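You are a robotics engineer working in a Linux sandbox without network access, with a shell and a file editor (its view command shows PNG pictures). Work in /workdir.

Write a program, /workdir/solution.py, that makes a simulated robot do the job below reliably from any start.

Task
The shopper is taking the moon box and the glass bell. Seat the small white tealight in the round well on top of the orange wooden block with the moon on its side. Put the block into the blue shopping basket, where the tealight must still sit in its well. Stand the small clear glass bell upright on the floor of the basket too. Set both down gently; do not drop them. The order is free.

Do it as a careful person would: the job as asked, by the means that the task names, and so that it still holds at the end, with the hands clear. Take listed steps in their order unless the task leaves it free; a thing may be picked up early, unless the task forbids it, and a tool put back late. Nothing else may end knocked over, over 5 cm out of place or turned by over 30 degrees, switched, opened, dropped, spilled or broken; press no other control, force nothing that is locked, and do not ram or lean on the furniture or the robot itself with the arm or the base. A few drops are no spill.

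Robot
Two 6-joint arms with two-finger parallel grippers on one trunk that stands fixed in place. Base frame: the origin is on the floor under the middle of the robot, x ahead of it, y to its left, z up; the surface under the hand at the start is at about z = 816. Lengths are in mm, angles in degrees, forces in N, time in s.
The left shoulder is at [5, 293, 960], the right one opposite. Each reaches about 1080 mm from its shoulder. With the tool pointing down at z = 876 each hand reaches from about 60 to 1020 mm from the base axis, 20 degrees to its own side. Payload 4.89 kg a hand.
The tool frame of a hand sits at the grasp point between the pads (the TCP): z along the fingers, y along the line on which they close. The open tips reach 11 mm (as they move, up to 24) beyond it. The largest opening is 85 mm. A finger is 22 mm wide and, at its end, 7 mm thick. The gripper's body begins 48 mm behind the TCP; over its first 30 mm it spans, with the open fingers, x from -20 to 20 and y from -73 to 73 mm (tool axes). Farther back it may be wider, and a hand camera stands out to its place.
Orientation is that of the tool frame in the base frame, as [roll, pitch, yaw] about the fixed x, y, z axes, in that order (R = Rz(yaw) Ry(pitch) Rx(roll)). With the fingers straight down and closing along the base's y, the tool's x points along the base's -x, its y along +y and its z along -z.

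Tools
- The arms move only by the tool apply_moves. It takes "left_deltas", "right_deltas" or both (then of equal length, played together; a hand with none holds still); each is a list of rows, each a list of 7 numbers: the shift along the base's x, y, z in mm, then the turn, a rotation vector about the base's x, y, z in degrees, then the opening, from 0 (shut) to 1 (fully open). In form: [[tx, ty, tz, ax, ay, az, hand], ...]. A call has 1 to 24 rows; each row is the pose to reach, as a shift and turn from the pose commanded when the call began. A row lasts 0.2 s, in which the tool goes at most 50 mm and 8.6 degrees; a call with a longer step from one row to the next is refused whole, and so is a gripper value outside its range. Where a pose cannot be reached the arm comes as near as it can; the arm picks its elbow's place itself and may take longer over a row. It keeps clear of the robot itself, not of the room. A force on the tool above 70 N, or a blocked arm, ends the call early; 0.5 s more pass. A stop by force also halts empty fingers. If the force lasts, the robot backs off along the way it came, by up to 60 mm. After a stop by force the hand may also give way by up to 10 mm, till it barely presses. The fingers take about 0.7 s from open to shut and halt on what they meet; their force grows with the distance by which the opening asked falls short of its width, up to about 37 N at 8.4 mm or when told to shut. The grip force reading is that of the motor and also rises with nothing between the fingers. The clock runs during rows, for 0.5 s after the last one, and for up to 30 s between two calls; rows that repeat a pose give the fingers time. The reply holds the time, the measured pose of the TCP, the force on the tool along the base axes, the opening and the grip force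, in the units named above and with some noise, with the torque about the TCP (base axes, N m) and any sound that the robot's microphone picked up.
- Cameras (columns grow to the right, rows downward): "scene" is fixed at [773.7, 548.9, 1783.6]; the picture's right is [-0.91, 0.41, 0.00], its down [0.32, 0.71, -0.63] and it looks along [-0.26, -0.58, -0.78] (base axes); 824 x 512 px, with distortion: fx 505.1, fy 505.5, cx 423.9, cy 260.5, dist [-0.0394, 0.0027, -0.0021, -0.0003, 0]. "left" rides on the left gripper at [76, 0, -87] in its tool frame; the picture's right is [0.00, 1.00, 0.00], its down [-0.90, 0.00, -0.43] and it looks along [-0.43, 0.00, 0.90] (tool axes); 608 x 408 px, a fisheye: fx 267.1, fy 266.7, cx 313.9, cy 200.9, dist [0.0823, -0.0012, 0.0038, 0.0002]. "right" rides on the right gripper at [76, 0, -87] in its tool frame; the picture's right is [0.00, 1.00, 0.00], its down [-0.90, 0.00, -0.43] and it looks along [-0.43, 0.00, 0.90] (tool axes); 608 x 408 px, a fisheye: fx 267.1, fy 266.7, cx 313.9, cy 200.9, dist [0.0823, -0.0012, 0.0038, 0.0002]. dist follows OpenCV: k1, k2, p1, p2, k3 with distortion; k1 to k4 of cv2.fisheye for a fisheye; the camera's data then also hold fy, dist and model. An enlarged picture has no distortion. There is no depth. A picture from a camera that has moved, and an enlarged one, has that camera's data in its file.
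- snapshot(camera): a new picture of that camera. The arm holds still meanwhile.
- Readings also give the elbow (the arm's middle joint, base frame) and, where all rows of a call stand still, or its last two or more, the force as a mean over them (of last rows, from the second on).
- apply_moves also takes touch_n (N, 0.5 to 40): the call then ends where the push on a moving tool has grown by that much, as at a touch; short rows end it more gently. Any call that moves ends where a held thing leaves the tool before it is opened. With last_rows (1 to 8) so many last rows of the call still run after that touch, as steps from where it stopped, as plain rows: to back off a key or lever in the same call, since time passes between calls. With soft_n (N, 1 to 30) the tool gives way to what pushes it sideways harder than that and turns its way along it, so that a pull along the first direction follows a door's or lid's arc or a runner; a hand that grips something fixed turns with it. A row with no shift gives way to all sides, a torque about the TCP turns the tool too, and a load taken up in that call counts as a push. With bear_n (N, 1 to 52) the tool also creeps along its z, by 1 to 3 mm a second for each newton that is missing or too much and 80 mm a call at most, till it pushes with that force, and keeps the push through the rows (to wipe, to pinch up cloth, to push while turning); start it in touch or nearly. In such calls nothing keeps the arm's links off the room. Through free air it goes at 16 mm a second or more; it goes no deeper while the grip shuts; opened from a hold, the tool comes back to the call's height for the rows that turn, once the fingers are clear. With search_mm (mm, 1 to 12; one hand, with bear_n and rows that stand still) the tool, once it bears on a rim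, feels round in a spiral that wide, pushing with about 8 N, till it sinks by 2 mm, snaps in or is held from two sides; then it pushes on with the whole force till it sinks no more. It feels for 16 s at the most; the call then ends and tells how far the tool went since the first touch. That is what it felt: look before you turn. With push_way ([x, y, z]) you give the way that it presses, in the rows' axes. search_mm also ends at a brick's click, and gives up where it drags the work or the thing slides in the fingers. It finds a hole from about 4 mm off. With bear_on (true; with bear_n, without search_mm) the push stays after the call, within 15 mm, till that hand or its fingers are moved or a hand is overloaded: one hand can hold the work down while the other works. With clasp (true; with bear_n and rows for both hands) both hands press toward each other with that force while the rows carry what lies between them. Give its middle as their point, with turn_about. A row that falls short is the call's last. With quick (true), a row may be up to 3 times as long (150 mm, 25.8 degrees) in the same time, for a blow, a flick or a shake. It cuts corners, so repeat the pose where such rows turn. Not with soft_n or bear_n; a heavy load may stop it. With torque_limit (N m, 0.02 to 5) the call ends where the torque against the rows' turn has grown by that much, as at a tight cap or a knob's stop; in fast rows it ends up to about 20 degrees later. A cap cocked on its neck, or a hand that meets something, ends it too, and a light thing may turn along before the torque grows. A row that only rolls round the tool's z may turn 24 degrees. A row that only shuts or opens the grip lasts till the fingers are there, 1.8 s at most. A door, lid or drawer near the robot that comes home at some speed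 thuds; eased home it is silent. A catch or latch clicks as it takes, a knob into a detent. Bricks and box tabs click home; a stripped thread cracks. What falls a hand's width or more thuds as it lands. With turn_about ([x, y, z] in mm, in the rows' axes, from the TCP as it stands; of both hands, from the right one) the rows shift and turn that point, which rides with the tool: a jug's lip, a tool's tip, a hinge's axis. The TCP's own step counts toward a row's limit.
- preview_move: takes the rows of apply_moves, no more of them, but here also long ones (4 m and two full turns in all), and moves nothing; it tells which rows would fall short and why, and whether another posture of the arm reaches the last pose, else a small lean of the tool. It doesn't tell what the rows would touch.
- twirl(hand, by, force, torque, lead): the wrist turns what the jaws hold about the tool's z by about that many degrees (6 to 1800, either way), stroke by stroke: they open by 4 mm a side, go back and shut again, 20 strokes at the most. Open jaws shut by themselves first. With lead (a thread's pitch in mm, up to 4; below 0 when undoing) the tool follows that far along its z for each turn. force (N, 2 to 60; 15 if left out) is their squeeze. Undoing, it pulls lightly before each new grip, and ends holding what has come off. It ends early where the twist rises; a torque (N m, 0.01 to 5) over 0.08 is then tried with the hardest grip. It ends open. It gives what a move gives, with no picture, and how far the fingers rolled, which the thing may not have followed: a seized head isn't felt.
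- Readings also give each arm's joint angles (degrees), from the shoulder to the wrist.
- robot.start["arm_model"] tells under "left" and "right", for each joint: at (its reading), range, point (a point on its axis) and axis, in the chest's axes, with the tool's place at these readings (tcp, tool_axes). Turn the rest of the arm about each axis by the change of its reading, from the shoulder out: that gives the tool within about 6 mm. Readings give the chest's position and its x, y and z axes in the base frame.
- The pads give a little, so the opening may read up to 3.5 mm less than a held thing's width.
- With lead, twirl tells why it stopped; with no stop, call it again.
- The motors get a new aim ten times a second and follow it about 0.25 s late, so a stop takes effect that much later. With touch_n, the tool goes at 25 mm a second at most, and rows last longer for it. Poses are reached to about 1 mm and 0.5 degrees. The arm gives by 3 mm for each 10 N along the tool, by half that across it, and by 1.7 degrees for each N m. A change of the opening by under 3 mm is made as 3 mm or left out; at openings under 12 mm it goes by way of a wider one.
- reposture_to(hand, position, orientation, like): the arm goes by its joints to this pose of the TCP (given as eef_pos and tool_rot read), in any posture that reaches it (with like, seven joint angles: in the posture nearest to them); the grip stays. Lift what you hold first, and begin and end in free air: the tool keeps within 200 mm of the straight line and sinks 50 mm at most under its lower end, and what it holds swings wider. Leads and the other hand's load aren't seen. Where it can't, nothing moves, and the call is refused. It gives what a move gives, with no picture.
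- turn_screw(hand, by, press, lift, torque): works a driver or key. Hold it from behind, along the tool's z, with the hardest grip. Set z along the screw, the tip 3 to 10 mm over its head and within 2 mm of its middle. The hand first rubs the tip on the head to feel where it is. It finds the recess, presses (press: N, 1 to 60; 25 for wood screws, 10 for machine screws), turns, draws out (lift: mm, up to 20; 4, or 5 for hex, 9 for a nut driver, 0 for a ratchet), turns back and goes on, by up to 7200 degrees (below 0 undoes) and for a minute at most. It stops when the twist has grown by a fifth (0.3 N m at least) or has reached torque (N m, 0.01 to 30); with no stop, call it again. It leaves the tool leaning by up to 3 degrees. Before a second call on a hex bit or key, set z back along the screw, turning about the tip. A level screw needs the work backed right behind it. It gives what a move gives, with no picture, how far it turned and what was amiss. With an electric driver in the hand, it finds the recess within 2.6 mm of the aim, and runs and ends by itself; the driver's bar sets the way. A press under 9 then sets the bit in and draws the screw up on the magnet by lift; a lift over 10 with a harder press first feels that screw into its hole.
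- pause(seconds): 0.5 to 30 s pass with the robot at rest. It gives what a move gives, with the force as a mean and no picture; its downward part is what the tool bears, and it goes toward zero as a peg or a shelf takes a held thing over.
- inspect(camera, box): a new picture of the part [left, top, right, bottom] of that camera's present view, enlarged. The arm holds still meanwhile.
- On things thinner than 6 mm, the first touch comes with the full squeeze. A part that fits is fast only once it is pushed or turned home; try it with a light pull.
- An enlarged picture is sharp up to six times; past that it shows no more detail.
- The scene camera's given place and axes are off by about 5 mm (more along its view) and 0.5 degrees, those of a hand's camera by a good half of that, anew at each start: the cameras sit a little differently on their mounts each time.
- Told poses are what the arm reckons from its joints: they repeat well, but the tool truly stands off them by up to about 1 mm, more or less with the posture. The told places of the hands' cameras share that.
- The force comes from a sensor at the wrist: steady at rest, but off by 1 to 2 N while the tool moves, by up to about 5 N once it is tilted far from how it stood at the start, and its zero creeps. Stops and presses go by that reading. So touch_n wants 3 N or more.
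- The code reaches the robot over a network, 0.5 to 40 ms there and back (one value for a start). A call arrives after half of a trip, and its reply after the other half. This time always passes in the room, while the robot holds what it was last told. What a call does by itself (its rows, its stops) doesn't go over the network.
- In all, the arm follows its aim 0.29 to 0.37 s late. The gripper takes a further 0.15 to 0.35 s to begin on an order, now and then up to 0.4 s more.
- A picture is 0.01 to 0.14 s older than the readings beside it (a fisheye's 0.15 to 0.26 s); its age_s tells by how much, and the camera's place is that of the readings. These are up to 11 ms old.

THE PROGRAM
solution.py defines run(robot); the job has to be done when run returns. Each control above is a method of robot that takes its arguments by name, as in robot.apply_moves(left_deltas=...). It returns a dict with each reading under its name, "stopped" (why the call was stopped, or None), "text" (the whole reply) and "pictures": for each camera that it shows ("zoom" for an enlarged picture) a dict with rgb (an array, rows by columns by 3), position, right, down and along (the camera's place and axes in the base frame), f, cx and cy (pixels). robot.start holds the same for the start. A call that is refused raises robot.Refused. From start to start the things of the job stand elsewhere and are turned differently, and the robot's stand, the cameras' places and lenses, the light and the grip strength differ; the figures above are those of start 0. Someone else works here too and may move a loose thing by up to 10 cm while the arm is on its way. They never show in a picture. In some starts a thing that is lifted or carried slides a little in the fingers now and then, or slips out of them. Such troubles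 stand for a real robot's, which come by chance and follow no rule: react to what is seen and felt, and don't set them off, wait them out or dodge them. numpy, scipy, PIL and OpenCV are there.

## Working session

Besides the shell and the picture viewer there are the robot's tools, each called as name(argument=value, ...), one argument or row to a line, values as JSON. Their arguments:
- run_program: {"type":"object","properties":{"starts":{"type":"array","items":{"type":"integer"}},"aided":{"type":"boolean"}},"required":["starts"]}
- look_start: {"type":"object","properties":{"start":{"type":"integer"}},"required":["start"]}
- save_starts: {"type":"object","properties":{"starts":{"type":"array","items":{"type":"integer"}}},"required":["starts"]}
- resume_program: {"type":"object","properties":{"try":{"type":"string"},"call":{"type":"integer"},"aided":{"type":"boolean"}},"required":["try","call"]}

Start 0 reads:
time: 0.0
left_eef_pos: [359.7, 144.3, 1314.2]
left_tool_rot: [180.0, 0.0, 180.0]
left_force: [0.0, 0.0, 0.0]
left_ft_torque: [0.0, 0.0, 0.0]
left_finger_gap: 85.2
left_finger_force: 0.1
left_joint angles: [23.4, -8.9, 0.0, 72.2, 63.3, 90.0, 23.4]
left_elbow: [-2.9, 439.9, 1380.1]
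right_eef_pos: [337.8, -190.6, 1301.9]
right_tool_rot: [180.0, 0.0, -180.0]
right_force: [0.0, 0.0, 0.0]
right_ft_torque: [0.0, 0.0, 0.0]
right_finger_gap: 85.2
right_finger_force: 0.0
right_joint angles: [17.7, -15.9, 0.0, 79.3, 63.5, 90.0, 17.7]
right_elbow: [-53.1, -449.2, 1369.0]
chest position: [0.0, -0.2, 959.9]
chest axes: [[1.0, 0.0002, 0.0], [-0.0002, 1.0, 0.0], [0.0, 0.0, 1.0]]
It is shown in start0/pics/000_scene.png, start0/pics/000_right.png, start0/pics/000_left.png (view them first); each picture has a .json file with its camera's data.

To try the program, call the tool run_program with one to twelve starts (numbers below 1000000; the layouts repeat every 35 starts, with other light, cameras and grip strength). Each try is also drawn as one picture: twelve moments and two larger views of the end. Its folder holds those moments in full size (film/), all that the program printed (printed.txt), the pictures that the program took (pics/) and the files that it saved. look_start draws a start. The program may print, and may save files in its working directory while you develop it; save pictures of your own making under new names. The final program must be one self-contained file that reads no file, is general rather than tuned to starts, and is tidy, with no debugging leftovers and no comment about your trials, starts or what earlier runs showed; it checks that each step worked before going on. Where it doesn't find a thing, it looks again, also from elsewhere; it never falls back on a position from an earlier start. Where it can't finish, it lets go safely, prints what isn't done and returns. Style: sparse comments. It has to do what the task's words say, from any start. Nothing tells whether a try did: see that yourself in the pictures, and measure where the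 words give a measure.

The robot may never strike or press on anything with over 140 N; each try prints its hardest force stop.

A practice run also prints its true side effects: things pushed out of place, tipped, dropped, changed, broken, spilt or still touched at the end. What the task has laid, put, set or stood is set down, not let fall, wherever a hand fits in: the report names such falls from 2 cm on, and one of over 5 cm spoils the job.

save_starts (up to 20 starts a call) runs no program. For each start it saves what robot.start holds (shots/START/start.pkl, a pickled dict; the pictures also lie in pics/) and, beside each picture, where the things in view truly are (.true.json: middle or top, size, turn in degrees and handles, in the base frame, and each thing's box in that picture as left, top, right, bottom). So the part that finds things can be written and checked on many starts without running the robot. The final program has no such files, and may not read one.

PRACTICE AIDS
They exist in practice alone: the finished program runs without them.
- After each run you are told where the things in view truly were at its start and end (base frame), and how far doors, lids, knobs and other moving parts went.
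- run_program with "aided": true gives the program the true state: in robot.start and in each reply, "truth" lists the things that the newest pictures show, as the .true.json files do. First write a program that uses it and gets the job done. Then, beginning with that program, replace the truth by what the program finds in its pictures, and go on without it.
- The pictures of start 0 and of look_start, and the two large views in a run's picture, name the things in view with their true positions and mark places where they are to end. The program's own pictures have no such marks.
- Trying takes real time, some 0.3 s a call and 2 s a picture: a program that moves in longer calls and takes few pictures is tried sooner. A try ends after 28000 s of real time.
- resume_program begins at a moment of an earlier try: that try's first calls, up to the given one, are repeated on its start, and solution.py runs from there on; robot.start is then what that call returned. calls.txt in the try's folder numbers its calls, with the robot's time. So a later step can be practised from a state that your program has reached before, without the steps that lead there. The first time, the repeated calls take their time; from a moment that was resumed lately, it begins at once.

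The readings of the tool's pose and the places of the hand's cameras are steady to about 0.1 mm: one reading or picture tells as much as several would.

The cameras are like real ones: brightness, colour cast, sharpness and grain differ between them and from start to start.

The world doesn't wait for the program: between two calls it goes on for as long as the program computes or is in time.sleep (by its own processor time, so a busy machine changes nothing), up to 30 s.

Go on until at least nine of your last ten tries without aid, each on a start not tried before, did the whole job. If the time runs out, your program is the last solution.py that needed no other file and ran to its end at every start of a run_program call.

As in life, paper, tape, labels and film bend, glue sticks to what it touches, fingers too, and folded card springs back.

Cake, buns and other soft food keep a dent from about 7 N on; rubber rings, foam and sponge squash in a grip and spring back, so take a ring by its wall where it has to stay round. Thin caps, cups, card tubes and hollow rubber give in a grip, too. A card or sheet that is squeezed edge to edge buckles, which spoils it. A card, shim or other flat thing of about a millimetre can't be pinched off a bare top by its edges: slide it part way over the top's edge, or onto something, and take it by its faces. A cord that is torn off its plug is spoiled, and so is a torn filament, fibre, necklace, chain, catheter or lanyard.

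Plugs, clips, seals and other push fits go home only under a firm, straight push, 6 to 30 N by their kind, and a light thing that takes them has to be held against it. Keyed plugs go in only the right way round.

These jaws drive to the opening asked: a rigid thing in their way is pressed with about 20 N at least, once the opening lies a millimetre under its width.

```bash
cd /workdir; ls -laR . | head -50; cat start0/pics/*.json; nproc; free -g; python3 -c "import cv2, scipy, numpy, sys; print(cv2.__version__, scipy.__version__, numpy.__version__, sys.version)"; pip list 2>/dev/null
```

```text
.:
total 16
drwxr-xr-x  4 agent agent 4096 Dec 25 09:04 .
drwxr-xr-x 22 root  root  4096 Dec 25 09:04 ..
drwxr-xr-x  2 agent agent 4096 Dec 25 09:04 pics
drwxr-xr-x  3 agent agent 4096 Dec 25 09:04 start0

./pics:
total 8
drwxr-xr-x 2 agent agent 4096 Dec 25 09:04 .
drwxr-xr-x 4 agent agent 4096 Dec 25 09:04 ..

./start0:
total 12
drwxr-xr-x 3 agent agent 4096 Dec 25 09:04 .
drwxr-xr-x 4 agent agent 4096 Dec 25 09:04 ..
drwxr-xr-x 2 agent agent 4096 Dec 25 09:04 pics

./start0/pics:
total 1248
drwxr-xr-x 2 agent agent   4096 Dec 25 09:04 .
drwxr-xr-x 3 agent agent   4096 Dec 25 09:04 ..
-rw-r--r-- 1 agent agent    271 Jan  1  1970 000_left.json
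-rw-r--r-- 1 agent agent 315698 Jan  1  1970 000_left.png
-rw-r--r-- 1 agent agent    271 Jan  1  1970 000_right.json
-rw-r--r-- 1 agent agent 286543 Jan  1  1970 000_right.png
-rw-r--r-- 1 agent agent    276 Jan  1  1970 000_scene.json
-rw-r--r-- 1 agent agent 649246 Jan  1  1970 000_scene.png
{"position": [283.0, 143.9, 1400.1], "right": [-0.0004, 1.0, -0.0006], "down": [0.9026, 0.0006, 0.4305], "along": [0.4305, -0.0003, -0.9026], "f": 267.1, "cx": 313.9, "cy": 200.9, "fy": 266.7, "dist": [0.0823, -0.0012, 0.0038, 0.0002], "model": "fisheye", "age_s": 0.243}{"position": [261.5, -191.2, 1388.8], "right": [-0.0016, 1.0, -0.0003], "down": [0.9027, 0.0015, 0.4303], "along": [0.4303, 0.0005, -0.9027], "f": 267.1, "cx": 313.9, "cy": 200.9, "fy": 266.7, "dist": [0.0823, -0.0012, 0.0038, 0.0002], "model": "fisheye", "age_s": 0.252}{"position": [773.7, 548.9, 1783.6], "right": [-0.9135, 0.4069, 0.0], "down": [0.3156, 0.7084, -0.6314], "along": [-0.2569, -0.5767, -0.7755], "f": 505.1, "cx": 423.9, "cy": 260.5, "fy": 505.5, "dist": [-0.0394, 0.0027, -0.0021, -0.0003, 0], "model": "radial", "age_s": 0.103}2
               total        used        free      shared  buff/cache   available
Mem:               3           0           3           0           0           3
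Swap:              0           0           0
4.12.0 1.16.1 2.3.5 3.13.15 (main, Aug  5 2026, 12:25:43) [GCC 15.3.0]
```

View /workdir/start0/pics/000_scene.png

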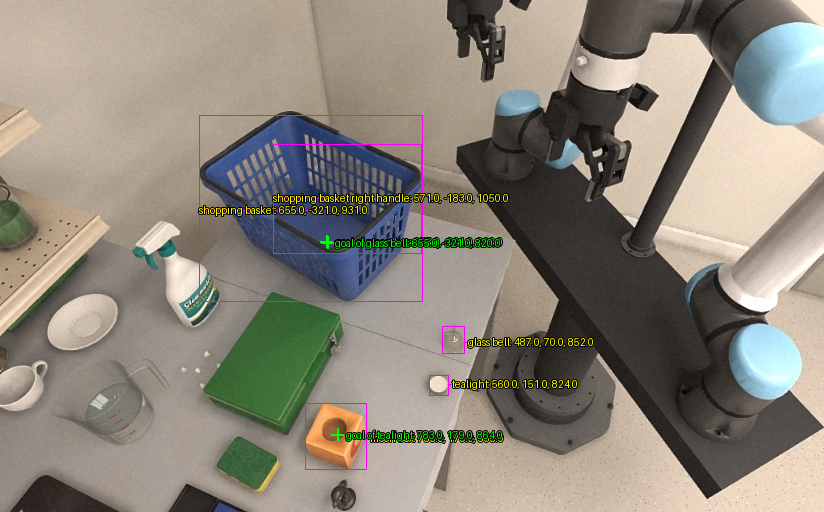

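View /workdir/start0/pics/000_right.png

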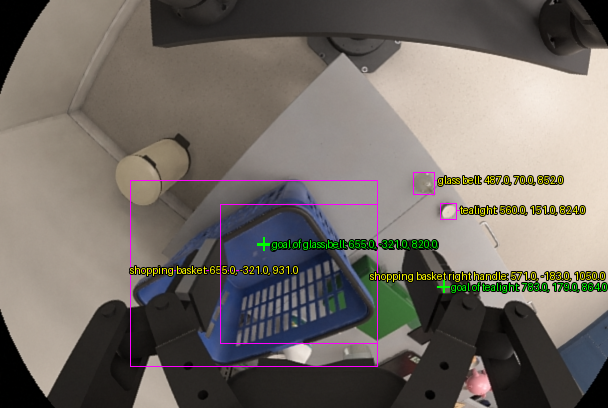

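View /workdir/start0/pics/000_left.png

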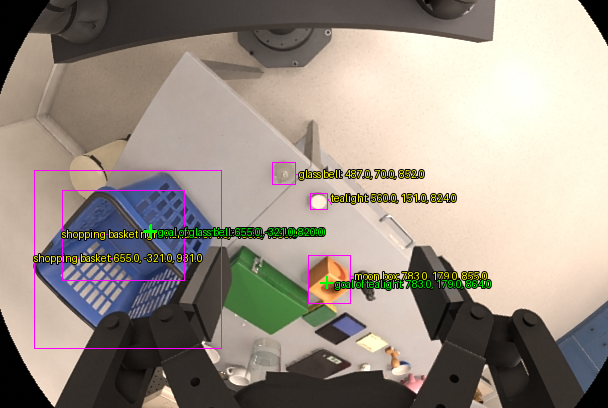

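save_starts(
  starts=[0,1,2,3,4,5,6,7,8,9,10,11,12,13,14,15,16,17,18,19],
)

```text
shots/0: start.pkl, pics/000_scene.true.json, pics/000_right.true.json, pics/000_left.true.json
shots/1: start.pkl, pics/000_scene.true.json, pics/000_right.true.json, pics/000_left.true.json
shots/2: start.pkl, pics/000_scene.true.json, pics/000_right.true.json, pics/000_left.true.json
shots/3: start.pkl, pics/000_scene.true.json, pics/000_right.true.json, pics/000_left.true.json
shots/4: start.pkl, pics/000_scene.true.json, pics/000_right.true.json, pics/000_left.true.json
shots/5: start.pkl, pics/000_scene.true.json, pics/000_right.true.json, pics/000_left.true.json
shots/6: start.pkl, pics/000_scene.true.json, pics/000_right.true.json, pics/000_left.true.json
shots/7: start.pkl, pics/000_scene.true.json, pics/000_right.true.json, pics/000_left.true.json
shots/8: start.pkl, pics/000_scene.true.json, pics/000_right.true.json, pics/000_left.true.json
shots/9: start.pkl, pics/000_scene.true.json, pics/000_right.true.json, pics/000_left.true.json
shots/10: start.pkl, pics/000_scene.true.json, pics/000_right.true.json, pics/000_left.true.json
shots/11: start.pkl, pics/000_scene.true.json, pics/000_right.true.json, pics/000_left.true.json
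shots/12: start.pkl, pics/000_scene.true.json, pics/000_right.true.json, pics/000_left.true.json
shots/13: start.pkl, pics/000_scene.true.json, pics/000_right.true.json, pics/000_left.true.json
shots/14: start.pkl, pics/000_scene.true.json, pics/000_right.true.json, pics/000_left.true.json
shots/15: start.pkl, pics/000_scene.true.json, pics/000_right.true.json, pics/000_left.true.json
shots/16: start.pkl, pics/000_scene.true.json, pics/000_right.true.json, pics/000_left.true.json
shots/17: start.pkl, pics/000_scene.true.json, pics/000_right.true.json, pics/000_left.true.json
shots/18: start.pkl, pics/000_scene.true.json, pics/000_right.true.json, pics/000_left.true.json
shots/19: start.pkl, pics/000_scene.true.json, pics/000_right.true.json, pics/000_left.true.json
```

```bash
cd /workdir; ls shots/0 shots/0/pics; cat shots/0/pics/*.true.json; python3 -c "
import pickle
d=pickle.load(open('shots/0/start.pkl','rb'))
for k,v in d.items():
    if k=='pictures':
        for c,p in v.items(): print(c,{a:(b.shape if a=='rgb' else b) for a,b in p.items()})
    else: print(k,repr(v))
"
```

```text
shots/0:
pics
start.pkl

shots/0/pics:
000_left.json
000_left.png
000_left.true.json
000_right.json
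000_right.png
000_right.true.json
000_scene.json
000_scene.png
000_scene.true.json
{"time_s": 0.0, "things": [{"name": "tealight", "centre": [560.0, 151.0, 824.0], "size": [38.0, 38.0, 16.0], "yaw": -87.0, "tilt": 0, "foot_top_z": [816.0, 832.0], "box": [310, 193, 327, 209]}, {"name": "moon box candle well", "top": [783.0, 179.0, 864.0], "size": [45.0, 45.0], "yaw": -138.0}, {"name": "moon box", "centre": [783.0, 179.0, 855.0], "size": [80.0, 80.0, 78.0], "yaw": -133.0, "tilt": 0, "foot_top_z": [816.0, 894.0], "box": [308, 255, 350, 303]}, {"name": "shopping basket", "centre": [655.0, -321.0, 931.0], "size": [430.0, 300.0, 230.0], "yaw": 121.0, "tilt": 0, "foot_top_z": [816.0, 1046.0], "box": [34, 170, 221, 348]}, {"name": "glass bell", "centre": [487.0, 70.0, 852.0], "size": [49.0, 47.0, 73.0], "yaw": -42.0, "tilt": 0, "foot_top_z": [816.0, 889.0], "box": [272, 162, 295, 184]}, {"name": "basket", "top": [655.0, -321.0, 820.0], "size": [332.0, 202.0], "yaw": 121.0}, {"name": "shopping basket right handle", "centre": [571.0, -183.0, 1050.0], "handles": [[547.0, -142.0, 1050.0]], "moves": "turns", "axis": [-0.86, -0.52, 0.0], "pivot": [634.0, -287.0, 1050.0], "now": 90.0, "shut_open": [90.0, -12.0], "box": [62, 190, 184, 280]}]}{"time_s": 0.0, "things": [{"name": "tealight", "centre": [560.0, 151.0, 824.0], "size": [38.0, 38.0, 16.0], "yaw": -87.0, "tilt": 0, "foot_top_z": [816.0, 832.0], "box": [440, 203, 456, 219]}, {"name": "moon box candle well", "top": [783.0, 179.0, 864.0], "size": [45.0, 45.0], "yaw": -138.0}, {"name": "moon box", "centre": [783.0, 179.0, 855.0], "size": [80.0, 80.0, 78.0], "yaw": -133.0, "tilt": 0, "foot_top_z": [816.0, 894.0]}, {"name": "shopping basket", "centre": [655.0, -321.0, 931.0], "size": [430.0, 300.0, 230.0], "yaw": 121.0, "tilt": 0, "foot_top_z":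 [816.0, 1046.0], "box": [130, 180, 377, 366]}, {"name": "glass bell", "centre": [487.0, 70.0, 852.0], "size": [49.0, 47.0, 73.0], "yaw": -42.0, "tilt": 0, "foot_top_z": [816.0, 889.0], "box": [413, 172, 434, 194]}, {"name": "basket", "top": [655.0, -321.0, 820.0], "size": [332.0, 202.0], "yaw": 121.0}, {"name": "shopping basket right handle", "centre": [571.0, -183.0, 1050.0], "handles": [[547.0, -142.0, 1050.0]], "moves": "turns", "axis": [-0.86, -0.52, 0.0], "pivot": [634.0, -287.0, 1050.0], "now": 90.0, "shut_open": [90.0, -12.0], "box": [220, 204, 377, 343]}]}{"time_s": 0.0, "things": [{"name": "tealight", "centre": [560.0, 151.0, 824.0], "size": [38.0, 38.0, 16.0], "yaw": -87.0, "tilt": 0, "foot_top_z": [816.0, 832.0], "box": [429, 375, 448, 395]}, {"name": "moon box candle well", "top": [783.0, 179.0, 864.0], "size": [45.0, 45.0], "yaw": -138.0}, {"name": "moon box", "centre": [783.0, 179.0, 855.0], "size": [80.0, 80.0, 78.0], "yaw": -133.0, "tilt": 0, "foot_top_z": [816.0, 894.0], "box": [305, 403, 366, 469]}, {"name": "shopping basket", "centre": [655.0, -321.0, 931.0], "size": [430.0, 300.0, 230.0], "yaw": 121.0, "tilt": 0, "foot_top_z": [816.0, 1046.0], "box": [199, 115, 422, 301]}, {"name": "glass bell", "centre": [487.0, 70.0, 852.0], "size": [49.0, 47.0, 73.0], "yaw": -42.0, "tilt": 0, "foot_top_z": [816.0, 889.0], "box": [442, 326, 464, 353]}, {"name": "basket", "top": [655.0, -321.0, 820.0], "size": [332.0, 202.0], "yaw": 121.0}, {"name": "shopping basket right handle", "centre": [571.0, -183.0, 1050.0], "handles": [[547.0, -142.0, 1050.0]], "moves": "turns", "axis": [-0.86, -0.52, 0.0], "pivot": [634.0, -287.0, 1050.0], "now": 90.0, "shut_open": [90.0, -12.0], "box": [273, 144, 421, 253]}]}stopped None
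text 'time: 0.0\nleft_eef_pos: [359.7, 144.3, 1314.2]\nleft_tool_rot: [180.0, 0.0, 180.0]\nleft_force: [0.0, 0.0, 0.0]\nleft_ft_torque: [0.0, 0.0, 0.0]\nleft_finger_gap: 85.2\nleft_finger_force: 0.1\nleft_joint angles: [23.4, -8.9, 0.0, 72.2, 63.3, 90.0, 23.4]\nleft_elbow: [-2.9, 439.9, 1380.1]\nright_eef_pos: [337.8, -190.6, 1301.9]\nright_tool_rot: [180.0, 0.0, -180.0]\nright_force: [0.0, 0.0, 0.0]\nright_ft_torque: [0.0, 0.0, 0.0]\nright_finger_gap: 85.2\nright_finger_force: 0.0\nright_joint angles: [17.7, -15.9, 0.0, 79.3, 63.5, 90.0, 17.7]\nright_elbow: [-53.1, -449.2, 1369.0]\nchest position: [0.0, -0.2, 959.9]\nchest axes: [[1.0, 0.0002, 0.0], [-0.0002, 1.0, 0.0], [0.0, 0.0, 1.0]]'
time 0.0
left_eef_pos [359.7, 144.3, 1314.2]
left_tool_rot [180.0, 0.0, 180.0]
left_force [0.0, 0.0, 0.0]
left_ft_torque [0.0, 0.0, 0.0]
left_finger_gap 85.2
left_finger_force 0.1
left_joint angles [23.4, -8.9, 0.0, 72.2, 63.3, 90.0, 23.4]
left_elbow [-2.9, 439.9, 1380.1]
right_eef_pos [337.8, -190.6, 1301.9]
right_tool_rot [180.0, 0.0, -180.0]
right_force [0.0, 0.0, 0.0]
right_ft_torque [0.0, 0.0, 0.0]
right_finger_gap 85.2
right_finger_force 0.0
right_joint angles [17.7, -15.9, 0.0, 79.3, 63.5, 90.0, 17.7]
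right_elbow [-53.1, -449.2, 1369.0]
chest position [0.0, -0.2, 959.9]
chest axes [[1.0, 0.0002, 0.0], [-0.0002, 1.0, 0.0], [0.0, 0.0, 1.0]]
scene {'position': array([ 773.7,  548.9, 1783.6]), 'right': array([-0.9135,  0.4069,  0.    ]), 'down': array([ 0.3156,  0.7084, -0.6314]), 'along': array([-0.2569, -0.5767, -0.7755]), 'f': 505.1, 'cx': 423.9, 'cy': 260.5, 'fy': 505.5, 'dist': array([-0.0394,  0.0027, -0.0021, -0.0003,  0.    ]), 'model': 'radial', 'age_s': 0.103, 'rgb': (512, 824, 3)}
right {'position': array([ 261.5, -191.2, 1388.8]), 'right': array([-1.6e-03,  1.0e+00, -3.0e-04]), 'down': array([0.9027, 0.0015, 0.4303]), 'along': array([ 4.303e-01,  5.000e-04, -9.027e-01]), 'f': 267.1, 'cx': 313.9, 'cy': 200.9, 'fy': 266.7, 'dist': array([ 0.0823, -0.0012,  0.0038,  0.0002]), 'model': 'fisheye', 'age_s': 0.252, 'rgb': (408, 608, 3)}
left {'position': array([ 283. ,  143.9, 1400.1]), 'right': array([-4.e-04,  1.e+00, -6.e-04]), 'down': array([9.026e-01, 6.000e-04, 4.305e-01]), 'along': array([ 4.305e-01, -3.000e-04, -9.026e-01]), 'f': 267.1, 'cx': 313.9, 'cy': 200.9, 'fy': 266.7, 'dist': array([ 0.0823, -0.0012,  0.0038,  0.0002]), 'model': 'fisheye', 'age_s': 0.243, 'rgb': (408, 608, 3)}
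arm_model {'left': {'at': [23.41, -8.88, 0.0, 72.15, 63.3, 90.02, 23.37], 'range': [[-170.0, 170.0], [-95.0, 112.0], [0.0, 0.0], [2.0, 164.0], [-66.0, 273.0], [-170.0, 170.0], [-175.0, 175.0]], 'point': [[60.0, 420.0, 0.0], [5.2, 293.4, 0.0], [5.2, 293.4, 0.0], [-2.9, 439.6, 419.9], [318.4, 300.5, 596.2], [267.9, 184.0, 596.2], [359.7, 144.2, 496.2]], 'axis': [[0.0, 0.0, -1.0], [0.3974, 0.9177, 0.0], [0.0, 0.0, 0.0], [0.3974, 0.9177, 0.0], [-0.3974, -0.9177, 0.0], [0.9177, -0.3974, 0.0004], [-0.0005, -0.0002, 1.0]], 'slides': [False, False, False, False, False, False, False], 'tcp': [359.8, 144.3, 354.2], 'tool_axes': [[-1.0, 0.0007, -0.0005], [0.0007, 1.0, 0.0002], [0.0005, 0.0002, -1.0]]}, 'right': {'at': [17.67, -15.87, 0.0, 79.33, 63.46, 89.97, 17.66], 'range': [[-170.0, 170.0], [-95.0, 112.0], [0.0, 0.0], [2.0, 164.0], [-66.0, 273.0], [-170.0, 170.0], [-175.0, 175.0]], 'point': [[60.0, -420.0, 0.0], [18.1, -288.5, 0.0], [18.1, -288.5, 0.0], [-52.9, -448.6, 408.8], [281.2, -342.2, 584.0], [242.7, -221.2, 584.0], [337.9, -190.7, 484.0]], 'axis': [[0.0, 0.0, 1.0], [-0.3036, 0.9528, 0.0], [0.0, 0.0, 0.0], [-0.3036, 0.9528, 0.0], [0.3036, -0.9528, 0.0], [-0.9528, -0.3036, -0.0001], [-0.0001, 0.0005, -1.0]], 'slides': [False, False, False, False, False, False, False], 'tcp': [337.9, -190.7, 342.0], 'tool_axes': [[-1.0, -0.0003, 0.0001], [-0.0003, 1.0, 0.0005], [-0.0001, 0.0005, -1.0]]}}
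```

save_starts(
  starts=[20,21,22,23,24,25,26,27,28,29,30,31,32,33,34,35,36,37,38,39],
)

```text
shots/20: start.pkl, pics/000_scene.true.json, pics/000_right.true.json, pics/000_left.true.json
shots/21: start.pkl, pics/000_scene.true.json, pics/000_right.true.json, pics/000_left.true.json
shots/22: start.pkl, pics/000_scene.true.json, pics/000_right.true.json, pics/000_left.true.json
shots/23: start.pkl, pics/000_scene.true.json, pics/000_right.true.json, pics/000_left.true.json
shots/24: start.pkl, pics/000_scene.true.json, pics/000_right.true.json, pics/000_left.true.json
shots/25: start.pkl, pics/000_scene.true.json, pics/000_right.true.json, pics/000_left.true.json
shots/26: start.pkl, pics/000_scene.true.json, pics/000_right.true.json, pics/000_left.true.json
shots/27: start.pkl, pics/000_scene.true.json, pics/000_right.true.json, pics/000_left.true.json
shots/28: start.pkl, pics/000_scene.true.json, pics/000_right.true.json, pics/000_left.true.json
shots/29: start.pkl, pics/000_scene.true.json, pics/000_right.true.json, pics/000_left.true.json
shots/30: start.pkl, pics/000_scene.true.json, pics/000_right.true.json, pics/000_left.true.json
shots/31: start.pkl, pics/000_scene.true.json, pics/000_right.true.json, pics/000_left.true.json
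shots/32: start.pkl, pics/000_scene.true.json, pics/000_right.true.json, pics/000_left.true.json
shots/33: start.pkl, pics/000_scene.true.json, pics/000_right.true.json, pics/000_left.true.json
shots/34: start.pkl, pics/000_scene.true.json, pics/000_right.true.json, pics/000_left.true.json
shots/35: start.pkl, pics/000_scene.true.json, pics/000_right.true.json, pics/000_left.true.json
shots/36: start.pkl, pics/000_scene.true.json, pics/000_right.true.json, pics/000_left.true.json
shots/37: start.pkl, pics/000_scene.true.json, pics/000_right.true.json, pics/000_left.true.json
shots/38: start.pkl, pics/000_scene.true.json, pics/000_right.true.json, pics/000_left.true.json
shots/39: start.pkl, pics/000_scene.true.json, pics/000_right.true.json, pics/000_left.true.json
```

```bash
cd /workdir; mkdir -p dev; cat > dev/summ.py <<'E'
import pickle,json,glob,os,numpy as np
for s in sorted(int(x) for x in os.listdir('shots')):
    d=pickle.load(open(f'shots/{s}/start.pkl','rb'))
    T={}
    for c in ['left','right','scene']:
        for t in json.load(open(f'shots/{s}/pics/000_{c}.true.json'))['things']:
            T.setdefault(t['name'],t).setdefault('seen','')
            if 'box' in t: T[t['name']]['seen']+=c[0]
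    def f(n):
        if n not in T: return 'NONE'
        t=T[n]; return f"{[int(x) for x in t.get('centre',t.get('top'))]} {[int(x) for x in t['size']]} {t['yaw']:.0f} {t['seen']}"
    print(s,'T',f('tealight'),'|B',f('moon box'),'|G',f('glass bell'),'|K',f('shopping basket'),'| cam',d['pictures']['scene']['position'].round(), [ (k[16:],T[k]['now']) for k in T if 'handle' in k])
E
python3 dev/summ.py
```

```text
0 T [560, 151, 824] [38, 38, 16] -87 lrs |B [783, 179, 855] [80, 80, 78] -133 ls |G [487, 70, 852] [49, 47, 73] -42 lrs |K [655, -321, 931] [430, 300, 230] 121 lrs | cam [ 774.  549. 1784.] [('right handle', 90.0)]
1 T [718, 50, 824] [38, 38, 16] 143 lrs |B [570, 89, 855] [80, 80, 78] -33 lrs |G [410, -69, 852] [49, 47, 73] 118 lrs |K [643, -282, 931] [430, 300, 230] -55 lrs | cam [ 799.  426. 1726.] [('left handle', 90.0)]
2 T [723, 170, 824] [38, 38, 16] -90 lrs |B [665, 55, 855] [80, 80, 78] -170 lrs |G [440, -37, 852] [49, 47, 73] -22 lrs |K [643, -316, 931] [430, 300, 230] -46 lrs | cam [ 584.  412. 1782.] [('left handle', 90.0), ('right handle', 90.0)]
3 T [946, 306, 824] [38, 38, 16] 153 ls |B [841, 180, 855] [80, 80, 78] 43 ls |G [451, 13, 852] [49, 47, 73] 107 lrs |K [631, -283, 931] [430, 300, 230] -43 lrs | cam [ 331. -697. 1651.] [('left handle', 90.0)]
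4 T [771, 105, 824] [38, 38, 16] -56 lrs |B [639, 175, 855] [80, 80, 78] -81 lrs |G [463, 87, 852] [49, 47, 73] -145 lrs |K [663, -320, 931] [430, 300, 230] -57 lrs | cam [1159. -336. 1770.] [('left handle', 90.0), ('right handle', 90.0)]
5 T [899, 436, 824] [38, 38, 16] 68 lrs |B [712, 190, 855] [80, 80, 78] 106 lrs |G [429, 118, 852] [49, 47, 73] -126 lrs |K [736, -269, 931] [430, 300, 230] 139 lrs | cam [ 798. -704. 1743.] [('right handle', 90.0)]
6 T [734, 164, 824] [38, 38, 16] -107 lrs |B [640, 88, 855] [80, 80, 78] 144 lrs |G [518, 42, 852] [49, 47, 73] 31 lrs |K [687, -334, 931] [430, 300, 230] -45 lrs | cam [ 526.  457. 1747.] [('left handle', 90.0)]
7 T [798, 217, 824] [38, 38, 16] 73 lrs |B [576, 109, 855] [80, 80, 78] 149 lrs |G [763, 35, 852] [49, 47, 73] 112 ls |K [753, -337, 931] [430, 300, 230] -40 lrs | cam [ 889.  985. 1767.] [('left handle', 90.0)]
8 T [718, 200, 824] [38, 38, 16] 121 lrs |B [646, 9, 855] [80, 80, 78] -135 lrs |G [492, -194, 852] [49, 47, 73] -23 lrs |K [741, -362, 931] [430, 300, 230] 140 lrs | cam [ 987.  374. 1822.] [('right handle', 90.0)]
9 T [798, 476, 824] [38, 38, 16] 124 rs |B [620, 186, 855] [80, 80, 78] 44 lrs |G [578, 275, 852] [49, 47, 73] -129 lr |K [723, -228, 931] [430, 300, 230] -45 lrs | cam [ 898. -631. 1712.] [('left handle', 90.0)]
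10 T [737, 252, 824] [38, 38, 16] -165 lrs |B [629, 178, 855] [80, 80, 78] -38 lrs |G [592, 9, 852] [49, 47, 73] -180 lr |K [706, -344, 931] [430, 300, 230] 118 lrs | cam [  285. -1159.  1851.] [('right handle', 90.0)]
11 T [913, 427, 824] [38, 38, 16] -128 lrs |B [750, 183, 855] [80, 80, 78] 101 lrs |G [551, 77, 852] [49, 47, 73] -161 lr |K [737, -305, 931] [430, 300, 230] 156 lrs | cam [1031. -789. 1760.] [('right handle', 90.0)]
12 T [805, 121, 824] [38, 38, 16] -10 lrs |B [701, 311, 855] [80, 80, 78] -121 lrs |G [493, 67, 852] [49, 47, 73] -115 lrs |K [758, -263, 931] [430, 300, 230] -45 lrs | cam [ 674.  541. 1791.] [('left handle', 90.0)]
13 T [761, 353, 824] [38, 38, 16] 35 rs |B [651, -90, 855] [80, 80, 78] -16 lrs |G [723, 46, 852] [49, 47, 73] -29 lrs |K [728, -361, 931] [430, 300, 230] -133 lrs | cam [ 895.  865. 2022.] [('right handle', 90.0), ('left handle', 90.0)]
14 T [952, 299, 824] [38, 38, 16] -167 ls |B [839, 196, 855] [80, 80, 78] 149 ls |G [666, 99, 852] [49, 47, 73] 58 lrs |K [760, -397, 931] [430, 300, 230] 46 lrs | cam [ 597. -810. 1793.] []
15 T [841, 213, 824] [38, 38, 16] -177 lrs |B [694, 255, 855] [80, 80, 78] 76 lrs |G [473, 26, 852] [49, 47, 73] 24 lrs |K [738, -303, 931] [430, 300, 230] 130 lrs | cam [ 553. -812. 1671.] [('right handle', 90.0)]
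16 T [720, 258, 824] [38, 38, 16] 79 lrs |B [578, 173, 855] [80, 80, 78] -47 lrs |G [602, 54, 852] [49, 47, 73] 0 lrs |K [699, -327, 931] [430, 300, 230] 114 lrs | cam [ 814.  660. 1664.] [('right handle', 90.0)]
17 T [673, 283, 824] [38, 38, 16] 45 lrs |B [625, 84, 855] [80, 80, 78] 161 lrs |G [491, -13, 852] [49, 47, 73] -144 lrs |K [613, -300, 931] [430, 300, 230] -48 lrs | cam [ 893.  628. 1606.] [('left handle', 90.0), ('right handle', 90.0)]
18 T [952, 429, 824] [38, 38, 16] 125 lrs |B [740, 164, 855] [80, 80, 78] -168 lrs |G [552, 36, 852] [49, 47, 73] 122 lrs |K [752, -300, 931] [430, 300, 230] 147 lrs | cam [ 543. -608. 1970.] [('right handle', 90.0)]
19 T [886, 439, 824] [38, 38, 16] -91 rs |B [751, 156, 855] [80, 80, 78] 172 ls |G [606, -35, 852] [49, 47, 73] -149 lrs |K [723, -298, 931] [430, 300, 230] -45 lrs | cam [ 358.  947. 1952.] [('left handle', 90.0)]
20 T [680, 142, 824] [38, 38, 16] -19 lrs |B [510, 76, 855] [80, 80, 78] -119 lrs |G [449, -129, 852] [49, 47, 73] 126 lrs |K [711, -403, 931] [430, 300, 230] 136 lrs | cam [ 692.  552. 1751.] [('right handle', 90.0)]
21 T [772, 383, 824] [38, 38, 16] 81 lrs |B [639, 246, 855] [80, 80, 78] -113 lrs |G [419, -69, 852] [49, 47, 73] -154 lrs |K [723, -298, 931] [430, 300, 230] -45 lrs | cam [ 694. -628. 1801.] [('left handle', 90.0), ('right handle', 90.0)]
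22 T [946, 409, 824] [38, 38, 16] 171 lrs |B [791, 243, 855] [80, 80, 78] -28 lrs |G [530, -74, 852] [49, 47, 73] 50 lrs |K [743, -270, 931] [430, 300, 230] -58 lrs | cam [ 698.  664. 1794.] [('left handle', 90.0)]
23 T [919, 256, 824] [38, 38, 16] 145 lrs |B [593, 175, 855] [80, 80, 78] -135 lrs |G [450, -37, 852] [49, 47, 73] -152 lrs |K [687, -351, 931] [430, 300, 230] -58 lrs | cam [ 705.  688. 1752.] [('left handle', 90.0)]
24 T [634, 160, 824] [38, 38, 16] -162 lrs |B [615, 38, 855] [80, 80, 78] 19 lrs |G [429, -262, 852] [49, 47, 73] 30 lrs |K [723, -369, 931] [430, 300, 230] -45 lrs | cam [ 816.  653. 2033.] [('left handle', 90.0)]
25 T [655, 39, 824] [38, 38, 16] 144 lrs |B [561, 154, 855] [80, 80, 78] 169 lrs |G [426, -105, 852] [49, 47, 73] -108 lrs |K [677, -302, 931] [430, 300, 230] -53 lrs | cam [ 517.  674. 2041.] [('left handle', 90.0)]
26 T [839, 416, 824] [38, 38, 16] -32 lrs |B [808, 229, 855] [80, 80, 78] 178 lrs |G [610, 105, 852] [49, 47, 73] -178 lrs |K [769, -310, 931] [430, 300, 230] 150 lrs | cam [1185.  748. 1572.] [('right handle', 90.0)]
27 T [830, 224, 824] [38, 38, 16] -38 ls |B [734, 31, 855] [80, 80, 78] 96 lrs |G [422, -35, 852] [49, 47, 73] -80 lrs |K [680, -284, 931] [430, 300, 230] 140 lrs | cam [ 830.  503. 1783.] [('right handle', 90.0)]
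28 T [747, 270, 824] [38, 38, 16] 72 lrs |B [610, 98, 855] [80, 80, 78] 85 lrs |G [726, 8, 852] [49, 47, 73] 87 lrs |K [641, -338, 931] [430, 300, 230] -32 lrs | cam [ 728. -819. 1741.] [('left handle', 90.0)]
29 T [882, 442, 824] [38, 38, 16] -8 lrs |B [641, 209, 855] [80, 80, 78] -177 lrs |G [551, 80, 852] [49, 47, 73] -138 lrs |K [754, -229, 931] [430, 300, 230] 132 lrs | cam [ 635.  653. 1764.] [('right handle', 90.0)]
30 T [790, 330, 824] [38, 38, 16] 18 lrs |B [553, 157, 855] [80, 80, 78] -136 lrs |G [636, 220, 852] [49, 47, 73] -27 ls |K [683, -315, 931] [430, 300, 230] -46 lrs | cam [1037. -704. 1700.] [('left handle', 90.0)]
31 T [738, 383, 824] [38, 38, 16] 46 lrs |B [665, 170, 855] [80, 80, 78] 115 lrs |G [489, 28, 852] [49, 47, 73] 51 lrs |K [710, -235, 931] [430, 300, 230] -38 lrs | cam [ 454.  689. 1638.] [('left handle', 90.0)]
32 T [509, 183, 824] [38, 38, 16] -40 lrs |B [559, -52, 855] [80, 80, 78] 147 lrs |G [431, -131, 852] [49, 47, 73] -146 lrs |K [837, -184, 931] [430, 300, 230] 90 lrs | cam [ 851. -699. 1749.] []
33 T [876, 138, 824] [38, 38, 16] 48 ls |B [666, 192, 855] [80, 80, 78] -57 lrs |G [380, -164, 852] [49, 47, 73] 36 lrs |K [725, -375, 931] [430, 300, 230] 125 lrs | cam [ 424. -889. 1660.] [('right handle', 90.0)]
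34 T [813, 242, 824] [38, 38, 16] 88 ls |B [685, 73, 855] [80, 80, 78] -83 lrs |G [552, 136, 852] [49, 47, 73] -19 lrs |K [758, -263, 931] [430, 300, 230] -45 lrs | cam [ 426. 1223. 2089.] [('left handle', 90.0)]
35 T [560, 151, 824] [38, 38, 16] -87 lrs |B [783, 179, 855] [80, 80, 78] -133 lrs |G [487, 70, 852] [49, 47, 73] -42 lr |K [655, -321, 931] [430, 300, 230] 121 lrs | cam [1161. -604. 1683.] [('right handle', 90.0), ('left handle', 90.0)]
36 T [718, 50, 824] [38, 38, 16] 143 ls |B [570, 89, 855] [80, 80, 78] -33 lrs |G [410, -69, 852] [49, 47, 73] 118 lrs |K [643, -282, 931] [430, 300, 230] -55 lrs | cam [ 752.  754. 1882.] [('left handle', 90.0), ('right handle', 90.0)]
37 T [723, 170, 824] [38, 38, 16] -90 lrs |B [665, 55, 855] [80, 80, 78] -170 lrs |G [440, -37, 852] [49, 47, 73] -22 lrs |K [643, -316, 931] [430, 300, 230] -46 lrs | cam [ 445.  486. 1681.] [('left handle', 90.0)]
38 T [946, 306, 824] [38, 38, 16] 153 ls |B [841, 180, 855] [80, 80, 78] 43 ls |G [451, 13, 852] [49, 47, 73] 107 lrs |K [631, -283, 931] [430, 300, 230] -43 lrs | cam [ 678.  771. 1912.] [('left handle', 90.0)]
39 T [771, 105, 824] [38, 38, 16] -56 ls |B [639, 175, 855] [80, 80, 78] -81 lrs |G [463, 87, 852] [49, 47, 73] -145 lrs |K [663, -319, 931] [430, 300, 230] -57 lrs | cam [ 781.  540. 1709.] [('left handle', 90.0)]
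```

```bash
cd /workdir; cat > dev/sheet.py <<'E'
import pickle,sys,cv2,numpy as np
cam=sys.argv[1]; ss=[int(x) for x in sys.argv[3:]]
ims=[]
for s in ss:
    d=pickle.load(open(f'shots/{s}/start.pkl','rb'))
    im=d['pictures'][cam]['rgb'][:,:,::-1].copy()
    im=cv2.resize(im,(660,410),interpolation=cv2.INTER_AREA)
    cv2.putText(im,str(s),(5,25),0,0.9,(0,0,255),2)
    ims.append(im)
while len(ims)%3: ims.append(ims[0]*0)
cv2.imwrite(sys.argv[2],np.vstack([np.hstack(ims[i:i+3]) for i in range(0,len(ims),3)]))
E
python3 dev/sheet.py scene dev/a.jpg 1 2 3 4 5 6 7 8 9 10 11 12; python3 dev/sheet.py scene dev/b.jpg 13 14 15 16 17 18 19 20 21 22 23 24;  python3 dev/sheet.py scene dev/c.jpg 25 26 27 28 29 30 31 32 33 34 35 36; python3 dev/sheet.py left dev/d.jpg 1 2 3 4 5 6 7 8 9 10 11 12
```

```text
(no output)
```

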